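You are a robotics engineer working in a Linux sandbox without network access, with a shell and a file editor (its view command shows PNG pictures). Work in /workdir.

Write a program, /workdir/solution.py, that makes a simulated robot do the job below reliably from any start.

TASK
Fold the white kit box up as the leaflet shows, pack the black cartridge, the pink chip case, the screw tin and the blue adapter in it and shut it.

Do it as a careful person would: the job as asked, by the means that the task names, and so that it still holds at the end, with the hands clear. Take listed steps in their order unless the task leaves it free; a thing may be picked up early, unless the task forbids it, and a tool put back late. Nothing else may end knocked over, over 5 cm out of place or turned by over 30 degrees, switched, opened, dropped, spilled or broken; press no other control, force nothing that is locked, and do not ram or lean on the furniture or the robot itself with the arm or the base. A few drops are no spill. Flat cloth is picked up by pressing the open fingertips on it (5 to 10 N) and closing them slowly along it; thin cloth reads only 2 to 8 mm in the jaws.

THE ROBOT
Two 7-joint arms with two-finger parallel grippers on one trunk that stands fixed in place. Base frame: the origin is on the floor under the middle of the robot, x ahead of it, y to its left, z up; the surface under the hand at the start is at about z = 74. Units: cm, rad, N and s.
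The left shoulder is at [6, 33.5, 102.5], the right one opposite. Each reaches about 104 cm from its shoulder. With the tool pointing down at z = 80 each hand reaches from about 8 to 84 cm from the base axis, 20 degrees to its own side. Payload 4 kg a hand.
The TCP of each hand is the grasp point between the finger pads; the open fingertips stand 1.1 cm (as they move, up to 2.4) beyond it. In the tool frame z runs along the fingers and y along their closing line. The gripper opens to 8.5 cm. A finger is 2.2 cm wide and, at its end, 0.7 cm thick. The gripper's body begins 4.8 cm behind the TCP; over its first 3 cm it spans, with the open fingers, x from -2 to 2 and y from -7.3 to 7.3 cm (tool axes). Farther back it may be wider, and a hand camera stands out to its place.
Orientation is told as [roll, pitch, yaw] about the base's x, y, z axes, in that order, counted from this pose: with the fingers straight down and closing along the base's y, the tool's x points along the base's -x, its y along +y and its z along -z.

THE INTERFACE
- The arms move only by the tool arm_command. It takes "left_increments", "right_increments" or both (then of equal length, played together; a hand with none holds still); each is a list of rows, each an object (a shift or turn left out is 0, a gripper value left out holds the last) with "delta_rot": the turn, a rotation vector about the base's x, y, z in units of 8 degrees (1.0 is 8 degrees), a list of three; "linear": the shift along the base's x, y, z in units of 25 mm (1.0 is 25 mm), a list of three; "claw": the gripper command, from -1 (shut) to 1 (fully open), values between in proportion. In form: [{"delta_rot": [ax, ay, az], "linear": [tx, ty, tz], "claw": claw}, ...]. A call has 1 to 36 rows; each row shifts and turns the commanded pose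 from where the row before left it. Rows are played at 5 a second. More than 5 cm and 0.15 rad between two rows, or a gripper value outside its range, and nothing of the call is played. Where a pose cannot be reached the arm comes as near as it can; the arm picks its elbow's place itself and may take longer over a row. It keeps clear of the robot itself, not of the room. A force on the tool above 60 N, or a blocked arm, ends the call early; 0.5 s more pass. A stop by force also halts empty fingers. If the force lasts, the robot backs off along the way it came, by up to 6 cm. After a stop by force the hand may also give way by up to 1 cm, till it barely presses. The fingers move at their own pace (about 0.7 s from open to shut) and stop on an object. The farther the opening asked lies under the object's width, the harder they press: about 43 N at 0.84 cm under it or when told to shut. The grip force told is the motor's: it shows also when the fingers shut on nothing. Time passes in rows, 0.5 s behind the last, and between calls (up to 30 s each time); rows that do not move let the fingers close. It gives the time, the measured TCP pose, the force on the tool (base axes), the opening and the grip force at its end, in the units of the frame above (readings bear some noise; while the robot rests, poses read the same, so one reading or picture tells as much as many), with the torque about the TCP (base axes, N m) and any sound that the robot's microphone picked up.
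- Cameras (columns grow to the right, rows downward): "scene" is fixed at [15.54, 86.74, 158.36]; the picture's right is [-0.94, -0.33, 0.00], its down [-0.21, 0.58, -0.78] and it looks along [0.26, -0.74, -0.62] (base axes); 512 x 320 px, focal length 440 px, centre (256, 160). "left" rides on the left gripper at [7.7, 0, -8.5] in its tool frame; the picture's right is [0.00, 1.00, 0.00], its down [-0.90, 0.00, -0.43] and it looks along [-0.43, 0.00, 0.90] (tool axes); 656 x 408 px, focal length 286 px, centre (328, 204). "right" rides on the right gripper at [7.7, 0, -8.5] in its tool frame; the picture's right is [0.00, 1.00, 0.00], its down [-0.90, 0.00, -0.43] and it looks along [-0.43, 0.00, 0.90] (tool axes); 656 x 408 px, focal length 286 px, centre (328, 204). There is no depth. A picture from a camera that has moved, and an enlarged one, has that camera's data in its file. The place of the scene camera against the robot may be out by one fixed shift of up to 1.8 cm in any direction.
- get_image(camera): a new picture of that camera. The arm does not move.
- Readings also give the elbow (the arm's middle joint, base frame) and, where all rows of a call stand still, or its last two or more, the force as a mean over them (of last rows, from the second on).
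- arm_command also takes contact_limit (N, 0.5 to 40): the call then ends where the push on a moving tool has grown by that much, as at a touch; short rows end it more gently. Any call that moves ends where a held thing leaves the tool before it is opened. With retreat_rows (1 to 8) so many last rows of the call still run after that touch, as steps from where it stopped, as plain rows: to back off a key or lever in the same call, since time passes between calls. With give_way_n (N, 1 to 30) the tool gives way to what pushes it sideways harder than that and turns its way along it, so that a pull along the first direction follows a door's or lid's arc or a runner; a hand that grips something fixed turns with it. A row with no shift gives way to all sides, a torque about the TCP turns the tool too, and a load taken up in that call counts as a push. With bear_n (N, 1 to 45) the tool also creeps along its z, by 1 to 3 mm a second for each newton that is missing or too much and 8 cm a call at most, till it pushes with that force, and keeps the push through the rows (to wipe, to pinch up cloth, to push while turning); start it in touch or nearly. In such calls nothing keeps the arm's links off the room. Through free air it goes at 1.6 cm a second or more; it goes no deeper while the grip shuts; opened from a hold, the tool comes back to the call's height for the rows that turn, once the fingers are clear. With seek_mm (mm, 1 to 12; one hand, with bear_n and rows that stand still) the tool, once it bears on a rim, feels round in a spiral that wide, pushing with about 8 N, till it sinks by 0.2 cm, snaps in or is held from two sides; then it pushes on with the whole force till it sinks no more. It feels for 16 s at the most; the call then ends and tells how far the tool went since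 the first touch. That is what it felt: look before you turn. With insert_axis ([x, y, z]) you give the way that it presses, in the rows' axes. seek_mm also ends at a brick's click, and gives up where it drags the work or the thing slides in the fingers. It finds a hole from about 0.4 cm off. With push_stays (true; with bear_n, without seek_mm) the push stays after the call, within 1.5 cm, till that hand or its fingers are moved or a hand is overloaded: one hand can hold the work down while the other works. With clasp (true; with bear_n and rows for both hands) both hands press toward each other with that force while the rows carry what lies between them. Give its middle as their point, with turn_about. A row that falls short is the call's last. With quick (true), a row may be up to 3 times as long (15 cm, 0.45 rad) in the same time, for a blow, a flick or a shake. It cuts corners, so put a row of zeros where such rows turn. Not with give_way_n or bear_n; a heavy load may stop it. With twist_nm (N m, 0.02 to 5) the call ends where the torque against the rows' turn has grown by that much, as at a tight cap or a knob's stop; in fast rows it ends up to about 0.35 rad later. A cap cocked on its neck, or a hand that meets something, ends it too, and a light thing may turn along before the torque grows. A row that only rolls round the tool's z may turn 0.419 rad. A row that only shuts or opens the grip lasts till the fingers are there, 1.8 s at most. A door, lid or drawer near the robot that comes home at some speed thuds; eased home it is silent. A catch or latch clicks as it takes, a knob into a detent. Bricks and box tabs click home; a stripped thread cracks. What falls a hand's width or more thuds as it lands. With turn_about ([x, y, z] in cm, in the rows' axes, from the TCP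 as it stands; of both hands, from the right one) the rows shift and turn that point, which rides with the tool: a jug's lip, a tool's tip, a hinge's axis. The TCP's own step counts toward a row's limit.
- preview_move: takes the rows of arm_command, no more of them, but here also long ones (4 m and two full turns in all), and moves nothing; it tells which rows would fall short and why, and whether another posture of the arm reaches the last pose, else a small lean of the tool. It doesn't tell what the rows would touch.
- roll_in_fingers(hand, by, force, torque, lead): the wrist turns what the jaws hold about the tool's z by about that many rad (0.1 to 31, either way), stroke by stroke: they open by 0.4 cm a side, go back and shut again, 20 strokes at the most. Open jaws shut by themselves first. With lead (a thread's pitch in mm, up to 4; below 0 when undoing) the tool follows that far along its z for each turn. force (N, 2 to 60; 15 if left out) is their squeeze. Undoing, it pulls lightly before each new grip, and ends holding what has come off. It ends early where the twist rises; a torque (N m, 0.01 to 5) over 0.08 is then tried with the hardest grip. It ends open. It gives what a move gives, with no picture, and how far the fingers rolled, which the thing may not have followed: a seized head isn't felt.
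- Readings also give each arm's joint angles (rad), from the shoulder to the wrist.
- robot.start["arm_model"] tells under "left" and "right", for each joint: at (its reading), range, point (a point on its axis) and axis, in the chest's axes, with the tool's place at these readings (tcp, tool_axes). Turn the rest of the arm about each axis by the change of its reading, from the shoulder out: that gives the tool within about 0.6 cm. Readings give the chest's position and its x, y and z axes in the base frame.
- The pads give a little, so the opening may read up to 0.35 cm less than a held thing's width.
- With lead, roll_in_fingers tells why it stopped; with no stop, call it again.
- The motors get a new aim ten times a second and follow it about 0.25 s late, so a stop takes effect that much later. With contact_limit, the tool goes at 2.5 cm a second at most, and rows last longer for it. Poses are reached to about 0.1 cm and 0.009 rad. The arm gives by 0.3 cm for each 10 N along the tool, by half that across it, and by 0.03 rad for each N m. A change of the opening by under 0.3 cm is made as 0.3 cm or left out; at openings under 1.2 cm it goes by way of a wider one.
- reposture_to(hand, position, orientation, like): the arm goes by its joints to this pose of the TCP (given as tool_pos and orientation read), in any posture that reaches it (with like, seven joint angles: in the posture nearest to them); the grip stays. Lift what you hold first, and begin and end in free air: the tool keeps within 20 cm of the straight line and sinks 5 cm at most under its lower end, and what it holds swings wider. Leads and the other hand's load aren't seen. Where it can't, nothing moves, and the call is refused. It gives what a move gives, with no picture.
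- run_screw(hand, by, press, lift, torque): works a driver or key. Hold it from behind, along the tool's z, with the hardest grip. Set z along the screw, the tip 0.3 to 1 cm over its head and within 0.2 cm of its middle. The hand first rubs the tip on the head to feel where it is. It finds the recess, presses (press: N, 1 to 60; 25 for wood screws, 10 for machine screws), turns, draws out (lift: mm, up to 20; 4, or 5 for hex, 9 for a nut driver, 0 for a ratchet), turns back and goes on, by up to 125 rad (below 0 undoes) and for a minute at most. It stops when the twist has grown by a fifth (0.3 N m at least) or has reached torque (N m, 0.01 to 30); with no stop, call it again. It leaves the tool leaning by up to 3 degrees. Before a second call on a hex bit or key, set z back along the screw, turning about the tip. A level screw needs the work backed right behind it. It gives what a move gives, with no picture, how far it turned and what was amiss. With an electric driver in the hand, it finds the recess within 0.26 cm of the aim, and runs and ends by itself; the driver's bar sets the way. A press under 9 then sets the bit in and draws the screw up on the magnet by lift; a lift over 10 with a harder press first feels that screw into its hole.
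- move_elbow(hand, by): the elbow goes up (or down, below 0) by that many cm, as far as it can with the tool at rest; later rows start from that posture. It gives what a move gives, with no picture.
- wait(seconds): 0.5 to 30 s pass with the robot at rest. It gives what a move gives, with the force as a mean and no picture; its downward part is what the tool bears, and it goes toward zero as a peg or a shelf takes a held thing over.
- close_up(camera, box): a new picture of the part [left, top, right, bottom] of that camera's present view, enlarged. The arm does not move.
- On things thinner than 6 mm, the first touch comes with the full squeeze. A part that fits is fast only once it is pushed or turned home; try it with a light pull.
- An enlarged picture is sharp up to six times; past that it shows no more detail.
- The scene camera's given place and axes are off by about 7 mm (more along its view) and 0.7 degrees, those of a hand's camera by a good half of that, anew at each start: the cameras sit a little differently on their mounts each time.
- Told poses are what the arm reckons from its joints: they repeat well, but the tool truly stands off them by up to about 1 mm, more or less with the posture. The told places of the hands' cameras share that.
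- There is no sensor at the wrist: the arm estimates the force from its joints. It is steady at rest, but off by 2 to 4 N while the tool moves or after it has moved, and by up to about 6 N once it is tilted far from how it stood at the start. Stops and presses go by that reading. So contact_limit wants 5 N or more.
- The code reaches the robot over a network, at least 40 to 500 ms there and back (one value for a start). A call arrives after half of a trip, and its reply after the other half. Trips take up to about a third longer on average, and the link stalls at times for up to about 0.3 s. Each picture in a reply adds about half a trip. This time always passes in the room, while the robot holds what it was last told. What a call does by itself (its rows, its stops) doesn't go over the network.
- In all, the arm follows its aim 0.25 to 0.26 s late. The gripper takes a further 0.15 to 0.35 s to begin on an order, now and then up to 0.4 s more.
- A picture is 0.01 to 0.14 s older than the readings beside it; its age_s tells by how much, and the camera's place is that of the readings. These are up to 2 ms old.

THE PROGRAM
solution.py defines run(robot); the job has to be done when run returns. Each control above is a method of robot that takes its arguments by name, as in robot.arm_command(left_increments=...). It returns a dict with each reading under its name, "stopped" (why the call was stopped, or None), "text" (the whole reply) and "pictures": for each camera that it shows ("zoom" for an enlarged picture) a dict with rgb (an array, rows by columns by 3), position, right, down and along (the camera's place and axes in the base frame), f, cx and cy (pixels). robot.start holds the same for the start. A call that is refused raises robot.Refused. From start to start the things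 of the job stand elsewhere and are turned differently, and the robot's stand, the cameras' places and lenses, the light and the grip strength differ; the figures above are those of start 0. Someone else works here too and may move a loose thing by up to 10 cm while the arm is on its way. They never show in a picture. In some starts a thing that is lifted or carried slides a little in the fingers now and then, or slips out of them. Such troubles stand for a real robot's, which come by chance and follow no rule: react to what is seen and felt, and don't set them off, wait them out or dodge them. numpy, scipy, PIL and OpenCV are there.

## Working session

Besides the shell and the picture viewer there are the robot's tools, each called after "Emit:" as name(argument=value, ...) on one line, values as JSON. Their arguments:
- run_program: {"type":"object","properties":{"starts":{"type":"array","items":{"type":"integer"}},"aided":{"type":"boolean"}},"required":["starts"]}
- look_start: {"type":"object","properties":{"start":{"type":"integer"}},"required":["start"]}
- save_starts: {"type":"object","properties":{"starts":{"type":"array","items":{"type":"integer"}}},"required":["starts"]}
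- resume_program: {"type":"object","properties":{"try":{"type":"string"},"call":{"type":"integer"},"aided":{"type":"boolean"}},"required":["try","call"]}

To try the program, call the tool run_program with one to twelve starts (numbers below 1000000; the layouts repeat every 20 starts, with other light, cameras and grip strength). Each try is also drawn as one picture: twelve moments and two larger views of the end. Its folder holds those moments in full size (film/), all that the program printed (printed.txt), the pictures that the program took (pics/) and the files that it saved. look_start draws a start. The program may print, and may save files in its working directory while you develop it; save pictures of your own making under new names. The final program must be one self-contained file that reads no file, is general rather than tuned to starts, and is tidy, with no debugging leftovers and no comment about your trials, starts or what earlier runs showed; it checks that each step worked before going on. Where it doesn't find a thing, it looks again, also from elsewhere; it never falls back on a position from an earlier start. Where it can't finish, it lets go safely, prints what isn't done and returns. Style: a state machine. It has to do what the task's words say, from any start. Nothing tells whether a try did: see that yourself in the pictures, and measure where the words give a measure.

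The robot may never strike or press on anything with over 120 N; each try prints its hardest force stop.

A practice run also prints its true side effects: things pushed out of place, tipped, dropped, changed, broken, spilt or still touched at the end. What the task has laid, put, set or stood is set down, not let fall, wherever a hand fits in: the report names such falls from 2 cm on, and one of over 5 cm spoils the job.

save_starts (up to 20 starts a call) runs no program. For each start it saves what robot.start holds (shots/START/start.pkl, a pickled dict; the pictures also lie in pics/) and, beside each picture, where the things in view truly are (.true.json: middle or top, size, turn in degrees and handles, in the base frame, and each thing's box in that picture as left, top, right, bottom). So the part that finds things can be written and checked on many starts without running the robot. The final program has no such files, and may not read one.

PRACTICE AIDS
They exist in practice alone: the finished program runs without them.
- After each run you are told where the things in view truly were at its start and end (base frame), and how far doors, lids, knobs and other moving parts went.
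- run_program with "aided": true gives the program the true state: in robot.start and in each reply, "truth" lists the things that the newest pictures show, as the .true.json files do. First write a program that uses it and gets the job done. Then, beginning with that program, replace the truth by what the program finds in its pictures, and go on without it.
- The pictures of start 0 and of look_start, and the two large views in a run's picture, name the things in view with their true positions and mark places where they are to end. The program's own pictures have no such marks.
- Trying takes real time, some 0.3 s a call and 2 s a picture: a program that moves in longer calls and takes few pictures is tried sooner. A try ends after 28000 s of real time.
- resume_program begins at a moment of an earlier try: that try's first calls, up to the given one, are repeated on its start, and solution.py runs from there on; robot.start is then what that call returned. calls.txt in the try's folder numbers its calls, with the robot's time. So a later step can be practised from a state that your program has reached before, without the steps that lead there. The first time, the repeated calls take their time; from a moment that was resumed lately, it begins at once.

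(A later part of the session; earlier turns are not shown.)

Emit:
run_program(starts=[2], aided=true)

```text
start 2: the program ran to its end; ended at 794 s after 404 calls; force stops 0; side effects: none; picture: runs/037_start2/film.png
truly, at the start (base frame, cm): white kit box middle [40.0, 1.7, 74.1], turned -70.0 degrees; black cartridge middle [42.4, 26.7, 74.9], turned -58.0 degrees; white kit box inside top [40.1, 1.7, 74.3], turned -70.0 degrees; pink chip case middle [55.3, 27.5, 75.0], turned -51.0 degrees; screw tin middle [43.1, -23.8, 75.0], turned 172.0 degrees; blue adapter middle [32.4, -21.6, 74.8], turned 5.0 degrees; white kit box right side middle [43.6, -8.5, 74.1], turned to 0.0 degrees (shut 90.0, open 0.0); white kit box right back ear middle [52.6, -5.3, 74.1], turned to 0.0 degrees (shut 90.0, open 0.0); white kit box right front ear middle [34.4, -11.8, 74.1], turned to -0.0 degrees (shut 90.0, open 0.0); joystick cover middle [44.5, -38.0, 76.3], turned -88.0 degrees; white kit box right lid wing middle [61.1, -1.2, 74.1], turned to 0.0 degrees (shut 90.0, open 0.0); white kit box left back ear middle [45.3, 15.0, 74.1], turned to 0.0 degrees (shut 90.0, open 0.0); white kit box left lid wing middle [54.5, 17.3, 74.1], turned to 0.0 degrees (shut 90.0, open 0.0); white kit box back wall middle [49.0, 4.9, 74.1], turned to -0.0 degrees (shut 90.0, open 0.0); white kit box left side middle [36.3, 11.9, 74.1], turned to 0.0 degrees (shut 90.0, open 0.0); fire button middle [32.5, -34.5, 75.4], turned -90.0 degrees
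truly, at the end (base frame, cm): white kit box middle [37.5, -3.3, 74.1], turned -69.0 degrees; black cartridge middle [33.8, -1.8, 75.2], turned -68.0 degrees; white kit box inside top [37.6, -3.2, 74.3], turned -69.0 degrees; pink chip case middle [41.9, -5.5, 75.3], turned -68.0 degrees; screw tin middle [40.7, -13.8, 75.0], turned -159.0 degrees; blue adapter middle [32.4, -21.6, 74.8], turned 5.0 degrees; white kit box lid flap middle [47.5, 0.6, 92.2], turned to 47.4 degrees (shut 90.0, open 0.0); white kit box wall top middle [30.8, -5.8, 78.5], turned to 86.8 degrees (shut 90.0, open 0.0); white kit box inner wall middle [31.2, -5.7, 76.4], turned to 92.2 degrees (shut 90.0, open 0.0); white kit box front wall middle [30.5, -6.0, 76.3], turned to 89.3 degrees (shut 90.0, open 0.0); white kit box right lid wing middle [49.3, -7.4, 84.5], turned to 94.3 degrees (shut 90.0, open 0.0); white kit box left lid wing middle [43.6, 7.7, 84.5], turned to 95.2 degrees (shut 90.0, open 0.0); white kit box lid middle [47.9, 0.7, 84.0], turned to 39.5 degrees (shut 90.0, open 0.0); nylon spacer middle [51.1, 51.7, 74.7], turned -90.0 degrees; white kit box right side middle [40.5, -11.4, 76.3], turned to 89.9 degrees (shut 90.0, open 0.0); white kit box left side middle [34.3, 4.8, 76.3], turned to 88.9 degrees (shut 90.0, open 0.0)
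truly, parts that move: white kit box right side turns from 90 (shut) to 0 (open) degrees: 0 at the start, 0 to 145.5 on the way, 89.9 at the end; white kit box right back ear turns from 90 (shut) to 0 (open) degrees: 0 at the start, -26.2 to 143.3 on the way, 86.1 at the end; white kit box right front ear turns from 90 (shut) to 0 (open) degrees: -0 at the start, -26.2 to 143 on the way, 89.5 at the end; white kit box right lid wing turns from 90 (shut) to 0 (open) degrees: 0 at the start, 0 to 166.3 on the way, 94.3 at the end; white kit box left back ear turns from 90 (shut) to 0 (open) degrees: 0 at the start, -28.1 to 144.6 on the way, 85.1 at the end; white kit box left lid wing turns from 90 (shut) to 0 (open) degrees: 0 at the start, 0 to 167.9 on the way, 95.2 at the end; white kit box back wall turns from 90 (shut) to 0 (open) degrees: -0 at the start, -0.1 to 90.6 on the way, 44.5 at the end; white kit box left side turns from 90 (shut) to 0 (open) degrees: 0 at the start, 0 to 146.7 on the way, 88.9 at the end
 a wing: wr=95
#179 fold the flap: fp=44
fold the flap: the edge slips off the finger
#182 recover:
#201 raise the lid: bl=90 br=90 B=47 L=40 fp=47
#222 pack a part: bl=86 br=86 black(37.0 3.7 1.2 y20)
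#244 pack a part: pink(44.8 -0.3 1.3 y20)
#265 pack a part: box(39.2 16.7 0.1 y21) black(35.7 18.4 1.2 y21) pink(43.6 14.7 1.3 y22) screw(42.6 6.0 1.0 y-70)
#279 pack a part: B=46 box(38.8 12.6 2.5 y21 t2) black(35.3 14.3 3.5 y21 t2) pink(43.2 10.5 3.8 y21 t2) screw(42.2 2.1 3.7 y-68 t1)
pack a part: the box is no longer where it was
#284 recover: box(38.8 12.8 0.1 y21) black(35.3 14.4 1.2 y21) pink(43.2 10.7 1.3 y21) screw(42.1 2.2 1.0 y-68)
#297 pack a part: box(38.5 8.7 2.5 y21 t2) black(35.0 10.4 3.5 y21 t2) pink(42.9 6.6 3.8 y21 t2) screw(41.8 -1.8 3.7 y-69 t1)
pack a part: the box is no longer where it was
#302 recover: box(38.5 8.8 0.1 y21) black(35.0 10.5 1.2 y21) pink(42.9 6.7 1.3 y21) screw(41.8 -1.7 1.0 y-70)
#315 pack a part: box(38.1 4.6 2.5 y21 t2) black(34.6 6.3 3.4 y21 t2) pink(42.5 2.5 3.7 y21 t2) screw(41.4 -5.8 3.6 y-68 t1)
pack a part: the box is no longer where it was
#320 recover: box(38.1 4.8 0.1 y21) black(34.6 6.4 1.2 y21) pink(42.5 2.7 1.3 y22) screw(41.4 -5.7 1.0 y-68)
#333 pack a part: box(37.8 0.6 2.6 y21 t2) black(34.3 2.2 3.5 y21 t2) pink(42.2 -1.6 3.8 y21 t2) screw(41.0 -9.9 3.7 y-70 t1)
pack a part: the box is no longer where it was
#338 recover: box(37.8 0.8 0.1 y21) black(34.3 2.4 1.2 y21) pink(42.3 -1.4 1.3 y21) screw(41.1 -9.8 1.0 y-70)
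#351 pack a part: box(37.5 -3.4 2.5 y21 t2) black(34.0 -1.8 3.4 y22 t2) pink(42.0 -5.5 3.8 y22 t2) screw(40.8 -13.8 3.7 y-69 t1)
pack a part: the box is no longer where it was
#356 recover: box(37.5 -3.3 0.1 y21) black(33.9 -1.8 1.2 y22) pink(41.9 -5.5 1.3 y22) screw(40.7 -13.8 1.0 y-69)
#361 slide the box:
slide the box: the fingers met something on their way down
#364 recover:
#369 slide the box:
slide the box: the fingers met something on their way down
#372 recover:
#377 slide the box:
slide the box: the fingers met something on their way down
#380 recover:
#385 slide the box:
slide the box: the fingers met something on their way down
#388 recover:
#393 slide the box:
slide the box: the fingers met something on their way down
#396 recover:
#401 slide the box:
slide the box: the fingers met something on their way down
#404 recover:
Not done: gave up at 'slide the box'. The next step would be to pack a part; not packed: screw tin, blue adapter; the lid is not shut.
calls 404 clock 793.3
```

```bash
cd /workdir; cut -c1-190 runs/037_start2/log.txt | head -120
```

```text
== survey None #0 t=0
#1 get_image  box(40.0 1.7 0.1 y20) black(42.4 26.7 0.9 y32) pink(55.3 27.5 1.0 y39) screw(43.1 -23.8 1.0 y-98) blue(32.4 -21.6 0.8 y95)
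#2 L[36.0 20.0 24.00|-0 -0 -1|j7 136] R[36.0 -20.0 24.00|0 -1 1|j7 146] 
#5 L[21.2 11.7 24.00|-1 3 -1|j7 -25] R[7.5 -25.9 24.04|1 -2 3|j7 -21] 
#8 L[14.5 16.3 24.01|1 2 -0|j7 -104] R[-0.6 -25.0 23.96|0 -1 1|j7 -100] 
== fold a side left #10 t=17
#11 L[-0.0 15.0 12.07|-0 2 -1|j7 -140] R[-0.0 -0.6 11.98|-1 -0 0|j7 -114] 
#14 L[-0.0 15.1 5.04|0 1 -2] R[0.0 -0.6 5.31|-2 -0 2] 
#15 L[-0.0 15.1 0.99|0 1 1] R[-0.0 -0.5 1.38|-3 -2 2] 
#16 L[-0.1 15.1 0.02|-1 4 8] R[0.0 -0.5 0.69|-9 -5 32] 
#19 L[-0.1 14.9 0.01|-1 3 1] R[0.0 -0.5 0.69|-9 -5 32] 
#20 L[-0.1 14.0 0.08|3 12 2] R[0.0 -0.5 0.70|-9 -9 31] 
#21 L[-0.0 14.0 0.13|4 25 7] R[0.1 -0.5 0.70|-11 -16 31] 
#22 L[-0.0 12.7 3.18|-0 21 12] R[0.1 -0.5 0.69|-10 -16 31]  SL=46
#23 L[0.1 15.1 0.07|-2 0 2] R[0.1 -0.5 0.72|-7 -4 29]  SL=20
#24 L[-0.0 9.6 3.27|-1 6 -2] R[0.1 -0.5 0.71|-8 -8 30]  SL=94
#25 L[-0.0 7.2 1.95|-2 11 10] R[0.1 -0.5 0.71|-7 -4 29]  SL=147 fl=-28 bl=-28
#26 L[0.0 12.4 8.13|-0 1 -1] R[0.1 -0.5 0.71|-7 -4 29]  SL=84 fl=-12 bl=-12
#27 L[0.1 12.4 12.12|0 2 -2|j7 -142] R[0.0 -0.6 12.08|-2 -0 2|j7 -85] 
== fold a side right #29 t=57
#30 L[0.1 0.6 12.04|1 3 -1|j7 -151] R[0.0 -15.1 11.96|-0 0 2|j7 -99] 
#33 L[0.1 0.6 5.38|-1 2 -0] R[0.0 -15.1 4.97|-1 -1 2] 
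#34 L[0.0 0.5 1.38|1 2 -1] R[0.1 -15.2 1.03|-1 -0 0] 
#35 L[0.1 0.5 0.70|-2 8 29] R[0.1 -15.1 -0.00|-0 -1 7] 
#38 L[0.1 0.6 0.70|-2 8 29] R[0.0 -14.9 0.01|1 -1 2] 
#39 L[0.1 0.6 0.69|-2 14 29] R[0.0 -14.0 0.01|1 -11 2] 
#40 L[0.1 0.5 0.68|-1 19 32] R[0.1 -14.0 0.08|1 -20 4] 
#41 L[0.1 0.5 0.68|-1 18 31] R[0.1 -12.6 3.24|-4 -16 11]  SR=48
#42 L[0.1 0.5 0.70|-2 4 28] R[-0.0 -15.1 0.02|0 0 1]  SR=22
#43 L[0.1 0.5 0.70|-2 8 27] R[-0.0 -9.7 3.28|-0 -4 -1]  SR=92
#44 L[0.2 0.5 0.70|-2 5 26] R[0.0 -7.2 2.02|-2 -8 10]  SR=146 fr=-26 br=-26
#45 L[0.2 0.5 0.70|-2 5 26] R[0.0 -12.5 8.11|-1 -1 0]  SR=83 fr=-10 br=-10
#46 L[0.1 0.6 12.06|-0 1 1|j7 -122] R[0.0 -12.5 12.07|-1 -1 1|j7 -103] 
== fold ears right #48 t=98
#49 L[0.1 0.6 12.02|2 1 -2|j7 -151] R[0.0 -12.7 12.07|-1 -0 1|j7 -102] 
#52 L[0.1 0.6 5.40|-0 3 2] R[-0.0 -12.7 9.99|-0 -1 2] 
#53 L[0.1 0.6 1.40|0 2 0] R[0.0 -12.8 6.02|-0 0 2] 
#54 L[0.1 0.5 0.73|-1 6 22] 
#57 L[0.1 0.5 0.73|-1 6 24] R[-10.4 -11.9 7.95|-0 -1 2] 
#58 L[0.1 0.5 0.73|-1 7 24] R[-10.4 -11.9 1.86|-1 -0 2] 
#59 L[0.1 0.5 0.73|-1 6 24] R[-4.9 -5.5 1.39|-1 -0 2]  SR=79 fr=143
#60 L[0.1 0.5 0.73|-1 7 24] R[-11.0 -6.5 7.93|-2 -1 1]  fr=80
#61 L[0.1 0.5 0.73|-1 6 24] R[10.3 -11.9 7.84|-0 -1 1] 
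#62 L[0.1 0.5 0.73|-1 7 24] R[10.3 -11.9 1.86|0 -0 2] 
#63 L[0.1 0.5 0.73|-1 6 24] R[4.9 -5.4 1.35|0 0 2]  br=143
#64 L[0.1 0.5 0.73|-1 6 24] R[11.0 -6.5 7.96|0 -1 2]  br=80
#65 L[0.1 0.5 12.05|-1 3 -2|j7 -121] R[11.1 -6.5 12.06|-0 -1 1|j7 -98] 
== fold ears left #67 t=140
#68 L[-0.0 12.7 12.00|0 1 -0|j7 -147] R[-0.0 -0.6 12.00|-1 -1 2|j7 -116] 
#71 L[-0.0 12.7 10.03|-0 2 -2|j7 -147] R[-0.0 -0.5 5.32|-3 -2 2] 
#72 L[0.0 12.7 6.01|-1 -0 -1] R[0.1 -0.5 1.32|-2 -2 3] 
#73 R[0.0 -0.4 0.67|-9 -4 25] 
#76 L[-10.4 11.8 7.87|1 0 0] R[0.0 -0.4 0.67|-9 -4 25] 
#77 L[-10.4 11.9 1.82|0 1 0] R[0.0 -0.4 0.67|-9 -4 25] 
#78 L[-4.9 5.4 1.30|-2 1 -1] R[0.1 -0.4 0.67|-8 -4 25]  SL=81 fl=143
#79 L[-11.1 6.4 7.88|1 -0 -1] R[0.1 -0.4 0.67|-8 -4 25]  SL=79 fl=80
#80 L[10.3 11.9 7.87|0 2 0] R[0.1 -0.4 0.67|-8 -4 25] 
#81 L[10.3 11.9 1.87|0 1 0] R[0.1 -0.4 0.67|-8 -4 24] 
#82 L[4.8 5.5 1.37|1 2 -0] R[0.1 -0.4 0.67|-8 -4 24]  bl=145
#83 L[11.0 6.5 7.88|1 -0 -3] R[0.1 -0.4 0.69|-7 -4 25]  bl=81
#84 L[11.0 6.5 12.01|-1 -1 -2|j7 -125] R[-0.0 -0.5 12.06|-1 -2 2|j7 -88] 
== roll the front wall None #86 t=185
#87 L[11.5 16.6 12.04|1 0 -0|j7 -64] R[-11.3 -21.8 12.06|1 -2 2|j7 81] 
#88 L[4.5 0.1 11.97|2 1 -0|j7 -67] R[-18.7 0.0 12.04|0 -1 2|j7 94] 
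#91 L[4.5 0.1 5.40|1 -0 -1] R[-18.7 0.0 4.98|-1 -1 2] 
#92 L[4.4 0.1 1.43|-0 0 -1] R[-18.6 0.0 1.07|-1 -1 1] 
#93 L[4.5 0.0 0.58|-4 7 28] R[-18.7 -0.0 -0.01|2 -2 8] 
#96 L[4.5 -0.0 0.58|-3 6 27] R[-18.5 0.0 -0.00|1 -1 1] 
#97 L[4.5 -0.0 0.57|2 4 25] R[-17.5 0.0 0.07|-9 2 3] 
#98 L[4.7 -0.1 0.56|7 2 22] R[-17.4 0.0 0.11|-20 -1 8] 
#99 L[4.8 -0.1 0.57|7 2 22] R[-16.0 -0.0 3.74|-10 -1 5]  F=6 T=23 I=15 box(40.5 1.7 0.1 y20)
#100 L[4.8 -0.2 0.58|-2 3 24] R[-18.7 0.1 0.02|-0 -0 1]  F=0 T=6 I=1
#101 L[4.8 -0.2 0.58|4 3 22] R[-17.2 0.1 0.04|-8 2 2] 
#102 L[4.8 -0.2 0.58|4 2 22] R[-16.0 0.1 2.61|-15 -1 11]  T=27 I=17
#103 L[4.8 -0.2 0.58|2 2 23] R[-12.9 0.1 4.02|-3 0 1]  F=9 T=61
#104 L[4.8 -0.2 0.58|1 4 23] R[-10.5 0.1 5.66|-3 -2 4]  F=35 T=65
#105 L[4.8 -0.2 0.57|-2 3 24] R[-6.4 0.1 5.82|-1 -1 5]  fl=89 fr=90 F=75 T=68 I=15
#106 L[4.8 -0.2 0.57|-2 3 24] R[-5.9 0.1 4.67|-2 -2 8]  SL=88 SR=88 fl=92 fr=94 F=77 T=86 I=16
#107 L[4.8 -0.2 0.57|-2 3 24] R[-3.0 0.1 2.34|2 1 6]  SL=91 SR=91 F=91 T=98 I=35
#108 L[4.8 -0.2 0.57|-10 6 34] R[-3.7 0.1 1.25|6 0 8]  fl=90 fr=90 I=56
#109 L[4.8 -0.2 0.59|-13 7 35] R[-3.9 0.1 1.20|15 -0 6]  F=88 T=96 I=62
#110 L[4.8 -0.2 0.59|-17 6 36] R[-4.3 0.1 1.31|22 -0 5]  T=86 I=77
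#111 L[4.8 -0.2 0.61|-21 7 37] R[-4.8 0.0 1.45|26 0 7]  T=72 I=100
#112 L[4.8 -0.3 0.60|-21 6 36] R[-5.3 -0.0 1.41|27 0 5]  I=107
#113 L[4.9 -0.3 0.60|-21 4 36] R[-5.3 -0.0 1.40|33 0 4]  T=75 I=106
#114 L[4.9 -0.4 0.59|-2 1 25] R[-4.3 0.1 0.88|-1 -0 1]  T=80 I=99   ! ['heard: click, click']
#115 L[4.9 -0.4 0.59|-2 1 25] R[-6.9 0.1 5.49|-0 -1 1] 
#116 L[4.9 -0.4 0.59|-2 1 24] R[-6.9 0.0 4.58|-2 -3 20]  F=91 T=87 I=92
#117 L[4.9 -0.4 0.58|2 0 24] R[-7.0 0.1 8.00|-1 -0 1] 
#118 L[4.5 0.1 12.00|1 1 -2|j7 -54] R[-6.9 0.0 12.03|-1 1 1|j7 109] 
== fold a wing left #120 t=260
#121 L[22.1 28.9 11.99|-2 2 -0|j7 -79] R[5.8 -11.9 12.02|-0 -0 2|j7 -26] 
#122 L[19.8 14.0 11.98|-3 3 -2|j7 -120] R[19.9 -1.3 11.98|0 0 0|j7 -104] 
#125 L[19.8 14.0 4.95|-1 0 0] R[19.8 -1.1 5.48|-2 0 2] 
#126 L[19.8 14.0 0.97|1 3 1] R[19.9 -1.2 1.41|-1 -1 2] 
#127 L[19.8 14.0 0.01|-2 2 7] R[20.0 -1.2 0.62|-8 -2 18] 
#130 L[19.6 13.7 0.02|-0 3 2] R[19.8 -1.2 0.60|-12 -3 26] 
#131 L[19.6 12.6 0.04|-3 9 3] R[19.9 -1.2 0.61|-12 -7 28] 
#132 L[19.7 12.6 0.03|-4 17 5] R[20.0 -1.2 0.60|-14 -10 28] 
#133 L[19.7 11.8 2.35|-2 16 4] R[20.0 -1.2 0.59|-12 -10 28]  wl=41
#134 L[19.6 13.8 0.05|-0 2 -1] R[20.0 -1.2 0.60|-11 -3 27]  wl=18
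#135 L[19.6 9.3 2.64|-1 6 -0] R[20.0 -1.2 0.60|-12 -6 27]  wl=90
#136 L[19.7 6.7 0.81|-1 2 3] R[20.1 -1.2 0.60|-10 -3 26]  wl=168
#137 L[19.7 12.0 7.99|-0 1 -2] R[20.1 -1.2 0.60|-10 -3 26]  wl=96
#138 L[19.8 12.0 12.02|-1 1 -2|j7 -122] R[19.7 -1.3 12.04|-3 1 1|j7 -93] 
== fold a wing right #140 t=308
#141 L[19.8 1.5 11.90|-1 1 -1|j7 -131] R[19.9 -13.7 12.02|1 -0 1|j7 -94] 
#144 L[19.8 1.4 5.41|1 1 1] R[19.8 -13.7 4.97|1 -1 3] 
#145 L[19.8 1.4 1.33|-1 2 0] R[19.9 -13.7 0.97|1 0 1] 
#146 L[19.8 1.4 0.61|-6 7 22] R[19.9 -13.7 0.01|-2 -2 6] 
#149 L[19.8 1.4 0.61|-7 6 24] R[19.8 -13.5 0.01|0 -0 1] 
#150 L[19.8 1.4 0.61|-9 12 26] R[19.9 -12.9 0.08|-1 -9 1] 
#151 L[19.9 1.2 0.61|-7 15 26] R[19.8 -12.9 0.03|-3 -13 1] 
#152 L[19.9 1.2 0.60|-7 15 26] R[19.8 -12.0 2.53|-5 -12 6]  wr=46
#153 L[19.9 1.2 0.62|-5 5 23] R[19.8 -13.9 0.01|-1 -0 0]  wr=21
#154 L[19.9 1.2 0.62|-6 9 24] R[19.8 -9.5 2.55|0 -5 -1]  wr=93
#155 L[19.9 1.2 0.63|-5 6 24] R[19.9 -7.0 0.91|0 -2 5]  wr=166
#156 L[19.9 1.2 0.63|-5 5 24] R[19.8 -12.1 8.05|-0 1 1]  wr=95
#157 L[19.8 1.5 11.94|1 2 -1|j7 -113] R[19.8 -12.1 12.03|1 -0 1|j7 -96] 
== fold the flap None #159 t=347
```

```bash
cd /workdir && cut -c1-210 runs/037_start2/log.txt | sed -n 121,235p
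```

```text
#160 L[24.7 23.0 11.93|-0 3 0|j7 -51] R[9.2 -18.1 11.98|0 1 0|j7 87] 
#161 L[30.8 0.1 11.92|-1 1 -0|j7 -45] R[15.6 0.3 12.01|-0 1 1|j7 137] 
#164 L[30.9 0.1 4.86|0 1 1] R[15.7 0.3 5.43|0 0 3] 
#165 L[30.8 0.1 0.95|-1 3 0] R[15.7 0.2 1.37|1 -0 1] 
#166 L[30.9 0.0 0.01|-2 3 5] R[15.8 0.3 0.62|-5 -2 19] 
#169 L[30.6 0.1 0.01|0 1 1] R[15.8 0.3 0.61|-8 -3 26] 
#170 L[30.1 0.1 0.26|14 -1 -1] R[15.8 0.3 0.58|-13 -5 28]  fp=4
#171 L[30.1 0.2 0.44|21 -1 -0] R[16.1 0.4 0.59|-15 -3 27]  fp=7
#172 L[28.2 0.1 2.50|6 1 3] R[16.1 0.5 0.59|-13 -2 27]  fp=65
#173 L[31.0 0.0 0.02|-0 1 0] R[16.1 0.5 0.62|-2 -0 23]  fp=31
#174 L[28.5 0.1 0.22|6 2 3] R[16.4 0.5 0.60|-12 -3 28]  fp=61
#175 L[27.5 0.1 2.05|3 2 -3] R[16.4 0.5 0.60|-11 -2 27]  fp=78
#176 L[31.0 0.1 0.03|-2 2 1] R[16.4 0.5 0.63|2 0 22]  fp=40
#177 L[28.0 0.1 0.05|2 2 -0] R[16.4 0.6 0.60|-14 -3 28]  fp=70
#178 L[27.2 -0.0 2.16|2 0 -2] R[16.5 0.6 0.59|-12 -2 27]  fp=84
#179 L[30.9 0.0 0.02|-0 2 1] R[16.5 0.5 0.62|5 1 20]  fp=44
!!  the edge slips off the finger
== recover None #179 t=396
#180 L[31.0 0.0 11.94|1 1 -2|j7 -44] R[15.7 0.2 11.96|0 -1 1|j7 115] 
== raise the lid None #182 t=398
#183 L[29.7 0.0 11.89|0 2 -1|j7 -46] R[-8.3 0.3 11.97|1 1 2|j7 110] 
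#186 L[29.8 0.1 4.87|-0 1 0] R[-8.1 0.2 9.49|0 0 1] 
#187 L[29.7 0.0 0.86|-2 2 -0] R[-8.1 0.3 5.50|2 -1 2] 
#188 R[-7.6 0.3 4.20|-4 -2 17] 
#189 L[27.0 0.2 0.12|13 2 -2]  fp=91
#190 L[25.5 0.2 6.16|9 3 3]  L=25 fp=65
#191 L[22.1 0.0 9.64|4 2 -1]  L=40 fp=49
#192 L[15.1 0.0 11.60|2 1 -5|j7 -45]  L=64
#193 L[13.2 0.1 0.80|7 0 1]  L=76
#194 L[10.2 0.1 4.31|5 1 1]  bl=87 br=87 B=58 L=66
#195 L[13.2 0.0 0.62|2 -0 2]  bl=82 br=82 B=28 L=43
#196 L[8.6 0.1 3.38|11 -0 -1]  bl=90 br=90 B=91 L=41 box(40.4 1.8 0.7 y20 t4)
#197 L[17.7 0.0 11.43|2 0 -3|j7 -47]  SL=89 box(40.4 1.8 0.1 y20)
#198 R[-11.4 0.3 11.82|1 0 1|j7 101]  B=47
#199 L[17.7 -0.0 11.73|-0 0 -2|j7 -47] R[-11.4 0.3 12.02|1 -1 1|j7 102] 
== pack a part black cartridge #201 t=448
#202 L[17.5 -0.1 21.82|-1 0 -0|j7 -48] R[-11.7 0.1 22.07|0 0 -1|j7 117] 
#203 L[10.0 22.7 21.71|1 0 0|w6.8 0N|j7 105] R[-14.8 -26.4 22.04|-1 0 1|j7 160]  bl=86
#204 L[10.0 22.7 21.70|1 0 0|w6.8 0N|j7 105] 
#206 L[10.0 22.7 5.74|1 2 -1|w6.8 0N] 
#208 L[10.0 22.7 0.25|-2 -1 1|w6.8 0N] 
#209 L[10.0 22.7 0.34|-1 1 -2|w4.6 17N] 
#210 L[10.0 22.7 1.41|-0 1 -3|w4.6 16N]  black(42.3 26.7 2.0 y32)
#211 L[-2.9 14.4 1.36|-1 1 1|w4.6 17N]  black(33.0 14.5 1.9 y32)
#212 L[-2.9 14.5 1.35|0 1 1|w4.6 17N]  black(33.1 14.6 1.9 y26)
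#213 L[-2.9 14.4 1.35|-1 0 1|w4.6 16N]  black(33.1 14.5 1.9 y20)
#216 L[-2.8 14.5 5.58|-2 1 -3|w4.6 17N]  black(33.1 14.5 6.1 y20)
#217 L[-2.9 2.9 5.57|-1 3 -1|w4.6 17N]  SR=89 black(37.1 3.6 6.1 y20)
#218 L[-2.9 2.9 0.63|-1 1 2|w4.6 17N]  br=86 black(37.0 3.7 1.2 y20)
#219 L[-2.9 2.9 0.37|1 0 -1|w5.39 0N] 
#220 L[-2.9 3.0 6.26|0 2 -2|w5.39 0N] 
#221 L[-2.9 3.0 11.82|-1 1 -3|w5.39 0N|j7 77] 
== pack a part pink chip case #222 t=487
#223 L[-2.8 3.0 21.73|-1 3 -2|w5.39 0N|j7 84] 
#224 L[22.5 19.0 21.68|-0 -0 -1|w6.01 0N|j7 104] R[-14.8 -26.4 22.04|0 -0 1|j7 160] 
#225 L[22.5 19.0 21.70|-0 -0 -1|w6.01 0N|j7 104] 
#227 L[22.5 19.0 5.74|1 2 -1|w6.01 0N] 
#229 L[22.5 19.0 0.18|0 2 2|w6.01 0N] 
#230 L[22.5 19.0 0.30|-0 2 -0|w3.81 20N] 
#231 L[22.5 19.1 1.37|-0 1 -2|w3.81 20N]  pink(55.2 27.6 2.0 y39)
#232 L[22.5 19.9 1.32|-1 1 -2|w3.81 20N]  pink(54.9 28.4 2.0 y39)
#233 L[-2.8 14.5 1.30|1 1 1|w3.81 21N]  pink(33.1 14.6 2.0 y39)
#234 L[-2.8 14.5 1.30|1 0 0|w3.81 21N]  pink(33.1 14.6 2.0 y30)
#235 L[-2.7 14.4 1.31|-0 2 -2|w3.81 21N]  pink(33.1 14.5 2.0 y20)
#238 L[-2.8 14.5 5.51|-1 0 -2|w3.81 20N]  pink(33.1 14.6 6.2 y20)
#239 L[3.2 -3.5 5.49|1 2 -1|w3.81 20N]  pink(44.8 -0.3 6.2 y20)
#240 L[3.2 -3.5 0.59|-0 1 3|w3.81 20N]  pink(44.8 -0.3 1.3 y20)
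#241 L[3.1 -3.5 0.44|-1 1 -0|w4.6 0N] 
#242 L[3.2 -3.5 6.31|-0 1 -3|w4.6 0N] 
#243 L[3.2 -3.5 11.71|-1 1 -2|w4.6 0N|j7 83] 
== pack a part screw tin #244 t=525
#245 L[3.2 -3.5 21.75|-1 1 -1|w4.6 0N|j7 88] 
#246 L[14.2 26.7 21.73|0 0 -1|w4.6 0N|j7 118] R[-6.6 -24.7 21.99|-1 1 0|w6.6 0N|j7 129] 
#247 R[-6.6 -24.7 21.99|-1 1 0|w6.6 0N|j7 129] 
#249 R[-6.6 -24.8 6.00|-0 -0 1|w6.6 0N] 
#251 R[-6.7 -24.8 0.49|1 1 1|w6.6 0N] 
#252 R[-6.6 -24.8 0.62|1 0 1|w4.4 20N] 
#253 R[-6.6 -24.8 1.60|1 -1 -1|w4.4 1N]  screw(43.1 -23.8 2.0 y-98)
#254 R[-2.8 -14.3 1.64|0 1 1|w4.4 21N]  screw(43.1 -12.6 1.1 y-98)
#255 R[-2.8 -14.3 1.63|0 0 1|w4.4 21N]  screw(43.0 -12.6 1.1 y-84)
#256 R[-2.9 -14.4 1.68|-0 -1 2|w4.4 20N]  screw(43.0 -12.5 1.1 y-70)
#259 R[-2.8 -14.3 5.87|-1 -0 -0|w4.4 20N]  screw(43.0 -12.5 5.3 y-70)
#260 R[3.2 3.2 5.74|-0 -0 -0|w4.4 21N]  box(39.2 16.7 0.1 y22) black(35.7 18.4 1.2 y22) pink(43.6 14.7 1.3 y22) screw(42.6 6.1 5.2 y-70)
#261 R[3.1 3.3 4.44|-1 -1 2|w4.4 20N]  screw(42.6 6.1 3.9 y-70)   ! ["stopped in row 6 (right hand): the force on the tool changed by as much as was asked; the commanded pose now lies on the row's line, as far 
#262 R[3.1 3.3 4.32|-1 -1 0|w5.28 0N]  screw(42.6 6.0 1.0 y-70)
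#263 R[3.1 3.3 6.54|-0 -0 1|w5.28 0N] 
#264 R[3.2 3.2 12.02|-0 1 0|w5.28 0N|j7 122] 
== pack a part screw tin #265 t=559
#266 R[-1.0 -11.1 22.08|1 -0 1|w5.28 0N|j7 127] 
#267 L[15.7 26.0 21.72|-2 2 -1|w4.6 0N|j7 136] R[-0.7 -11.2 22.02|1 -1 2|w6.64 0N|j7 127] 
#268 R[-0.7 -11.2 22.02|1 -1 2|w6.64 0N|j7 127] 
#270 R[-0.7 -11.2 6.00|1 -1 2|w6.64 0N] 
#272 R[-0.7 -11.2 0.48|1 -2 1|w6.64 0N] 
#273 R[-0.7 -11.2 0.70|1 0 2|w4.69 21N]  B=46 box(39.5 16.4 0.2 y20) black(36.0 18.2 1.2 y20) pink(43.8 14.3 1.3 y21)
#274 R[-0.7 -11.3 3.29|1 -1 -1|w4.69 21N]  box(39.5 16.3 2.5 y20 t1) black(36.1 18.1 3.5 y20 t1) pink(43.9 14.2 3.7 y21 t1) screw(42.7 5.8 3.6 y-69)
#275 R[-2.5 -14.5 3.35|-0 0 0|w4.69 21N]  box(39.0 12.7 2.6 y20 t2) black(35.5 14.4 3.5 y20 t2) pink(43.3 10.5 3.8 y21 t2) screw(42.2 2.2 3.7 y-69)
#276 R[-2.5 -14.5 3.30|-0 -0 -1|w4.69 21N] 
#277 R[-2.6 -14.5 3.32|-2 -1 1|w4.69 21N] 
!!  the box is no longer where it was
== recover screw tin #279 t=578
#280 R[-0.7 -10.7 0.69|-0 -0 4|w4.69 21N]  box(38.8 12.7 0.2 y21) black(35.3 14.4 1.2 y21) pink(43.2 10.6 1.3 y21) screw(42.1 2.2 1.0 y-68)
#281 R[-0.7 -10.8 0.32|-0 -0 1|w6.16 0N] 
#282 R[-0.7 -10.8 21.98|1 -0 1|w6.16 0N|j7 128] 
== pack a part screw tin #284 t=587
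#285 L[17.5 29.5 21.72|-1 2 -1|w4.6 0N|j7 136] R[-0.7 -11.1 21.96|1 -1 1|w6.56 0N|j7 129] 
#286 R[-0.7 -11.1 21.96|1 -1 1|w6.56 0N|j7 129] 
#288 R[-0.8 -11.1 5.96|-1 0 3|w6.56 0N] 
#290 R[-0.7 -11.1 0.46|-1 0 2|w6.56 0N] 
#291 R[-0.7 -11.1 0.62|-0 -0 1|w4.69 20N] 
#292 R[-0.8 -11.0 3.27|0 -0 -0|w4.69 21N]  box(38.7 12.5 2.6 y22 t2) black(35.2 14.1 3.6 y22 t2) pink(43.2 10.5 3.8 y22 t2) screw(42.2 2.1 3.7 y-68)
#293 R[-2.5 -14.6 3.26|-0 1 -2|w4.69 22N]  box(38.3 8.6 2.6 y22 t2) black(34.8 10.2 3.5 y22 t2) pink(42.8 6.6 3.8 y22 t2) screw(41.8 -1.8 3.7 y-68 t1)
#294 R[-2.5 -14.5 3.27|-1 0 -2|w4.69 21N] 
#295 R[-2.5 -14.6 3.24|0 0 -1|w4.69 21N] 
!!  the box is no longer where it was
== recover screw tin #297 t=604
```

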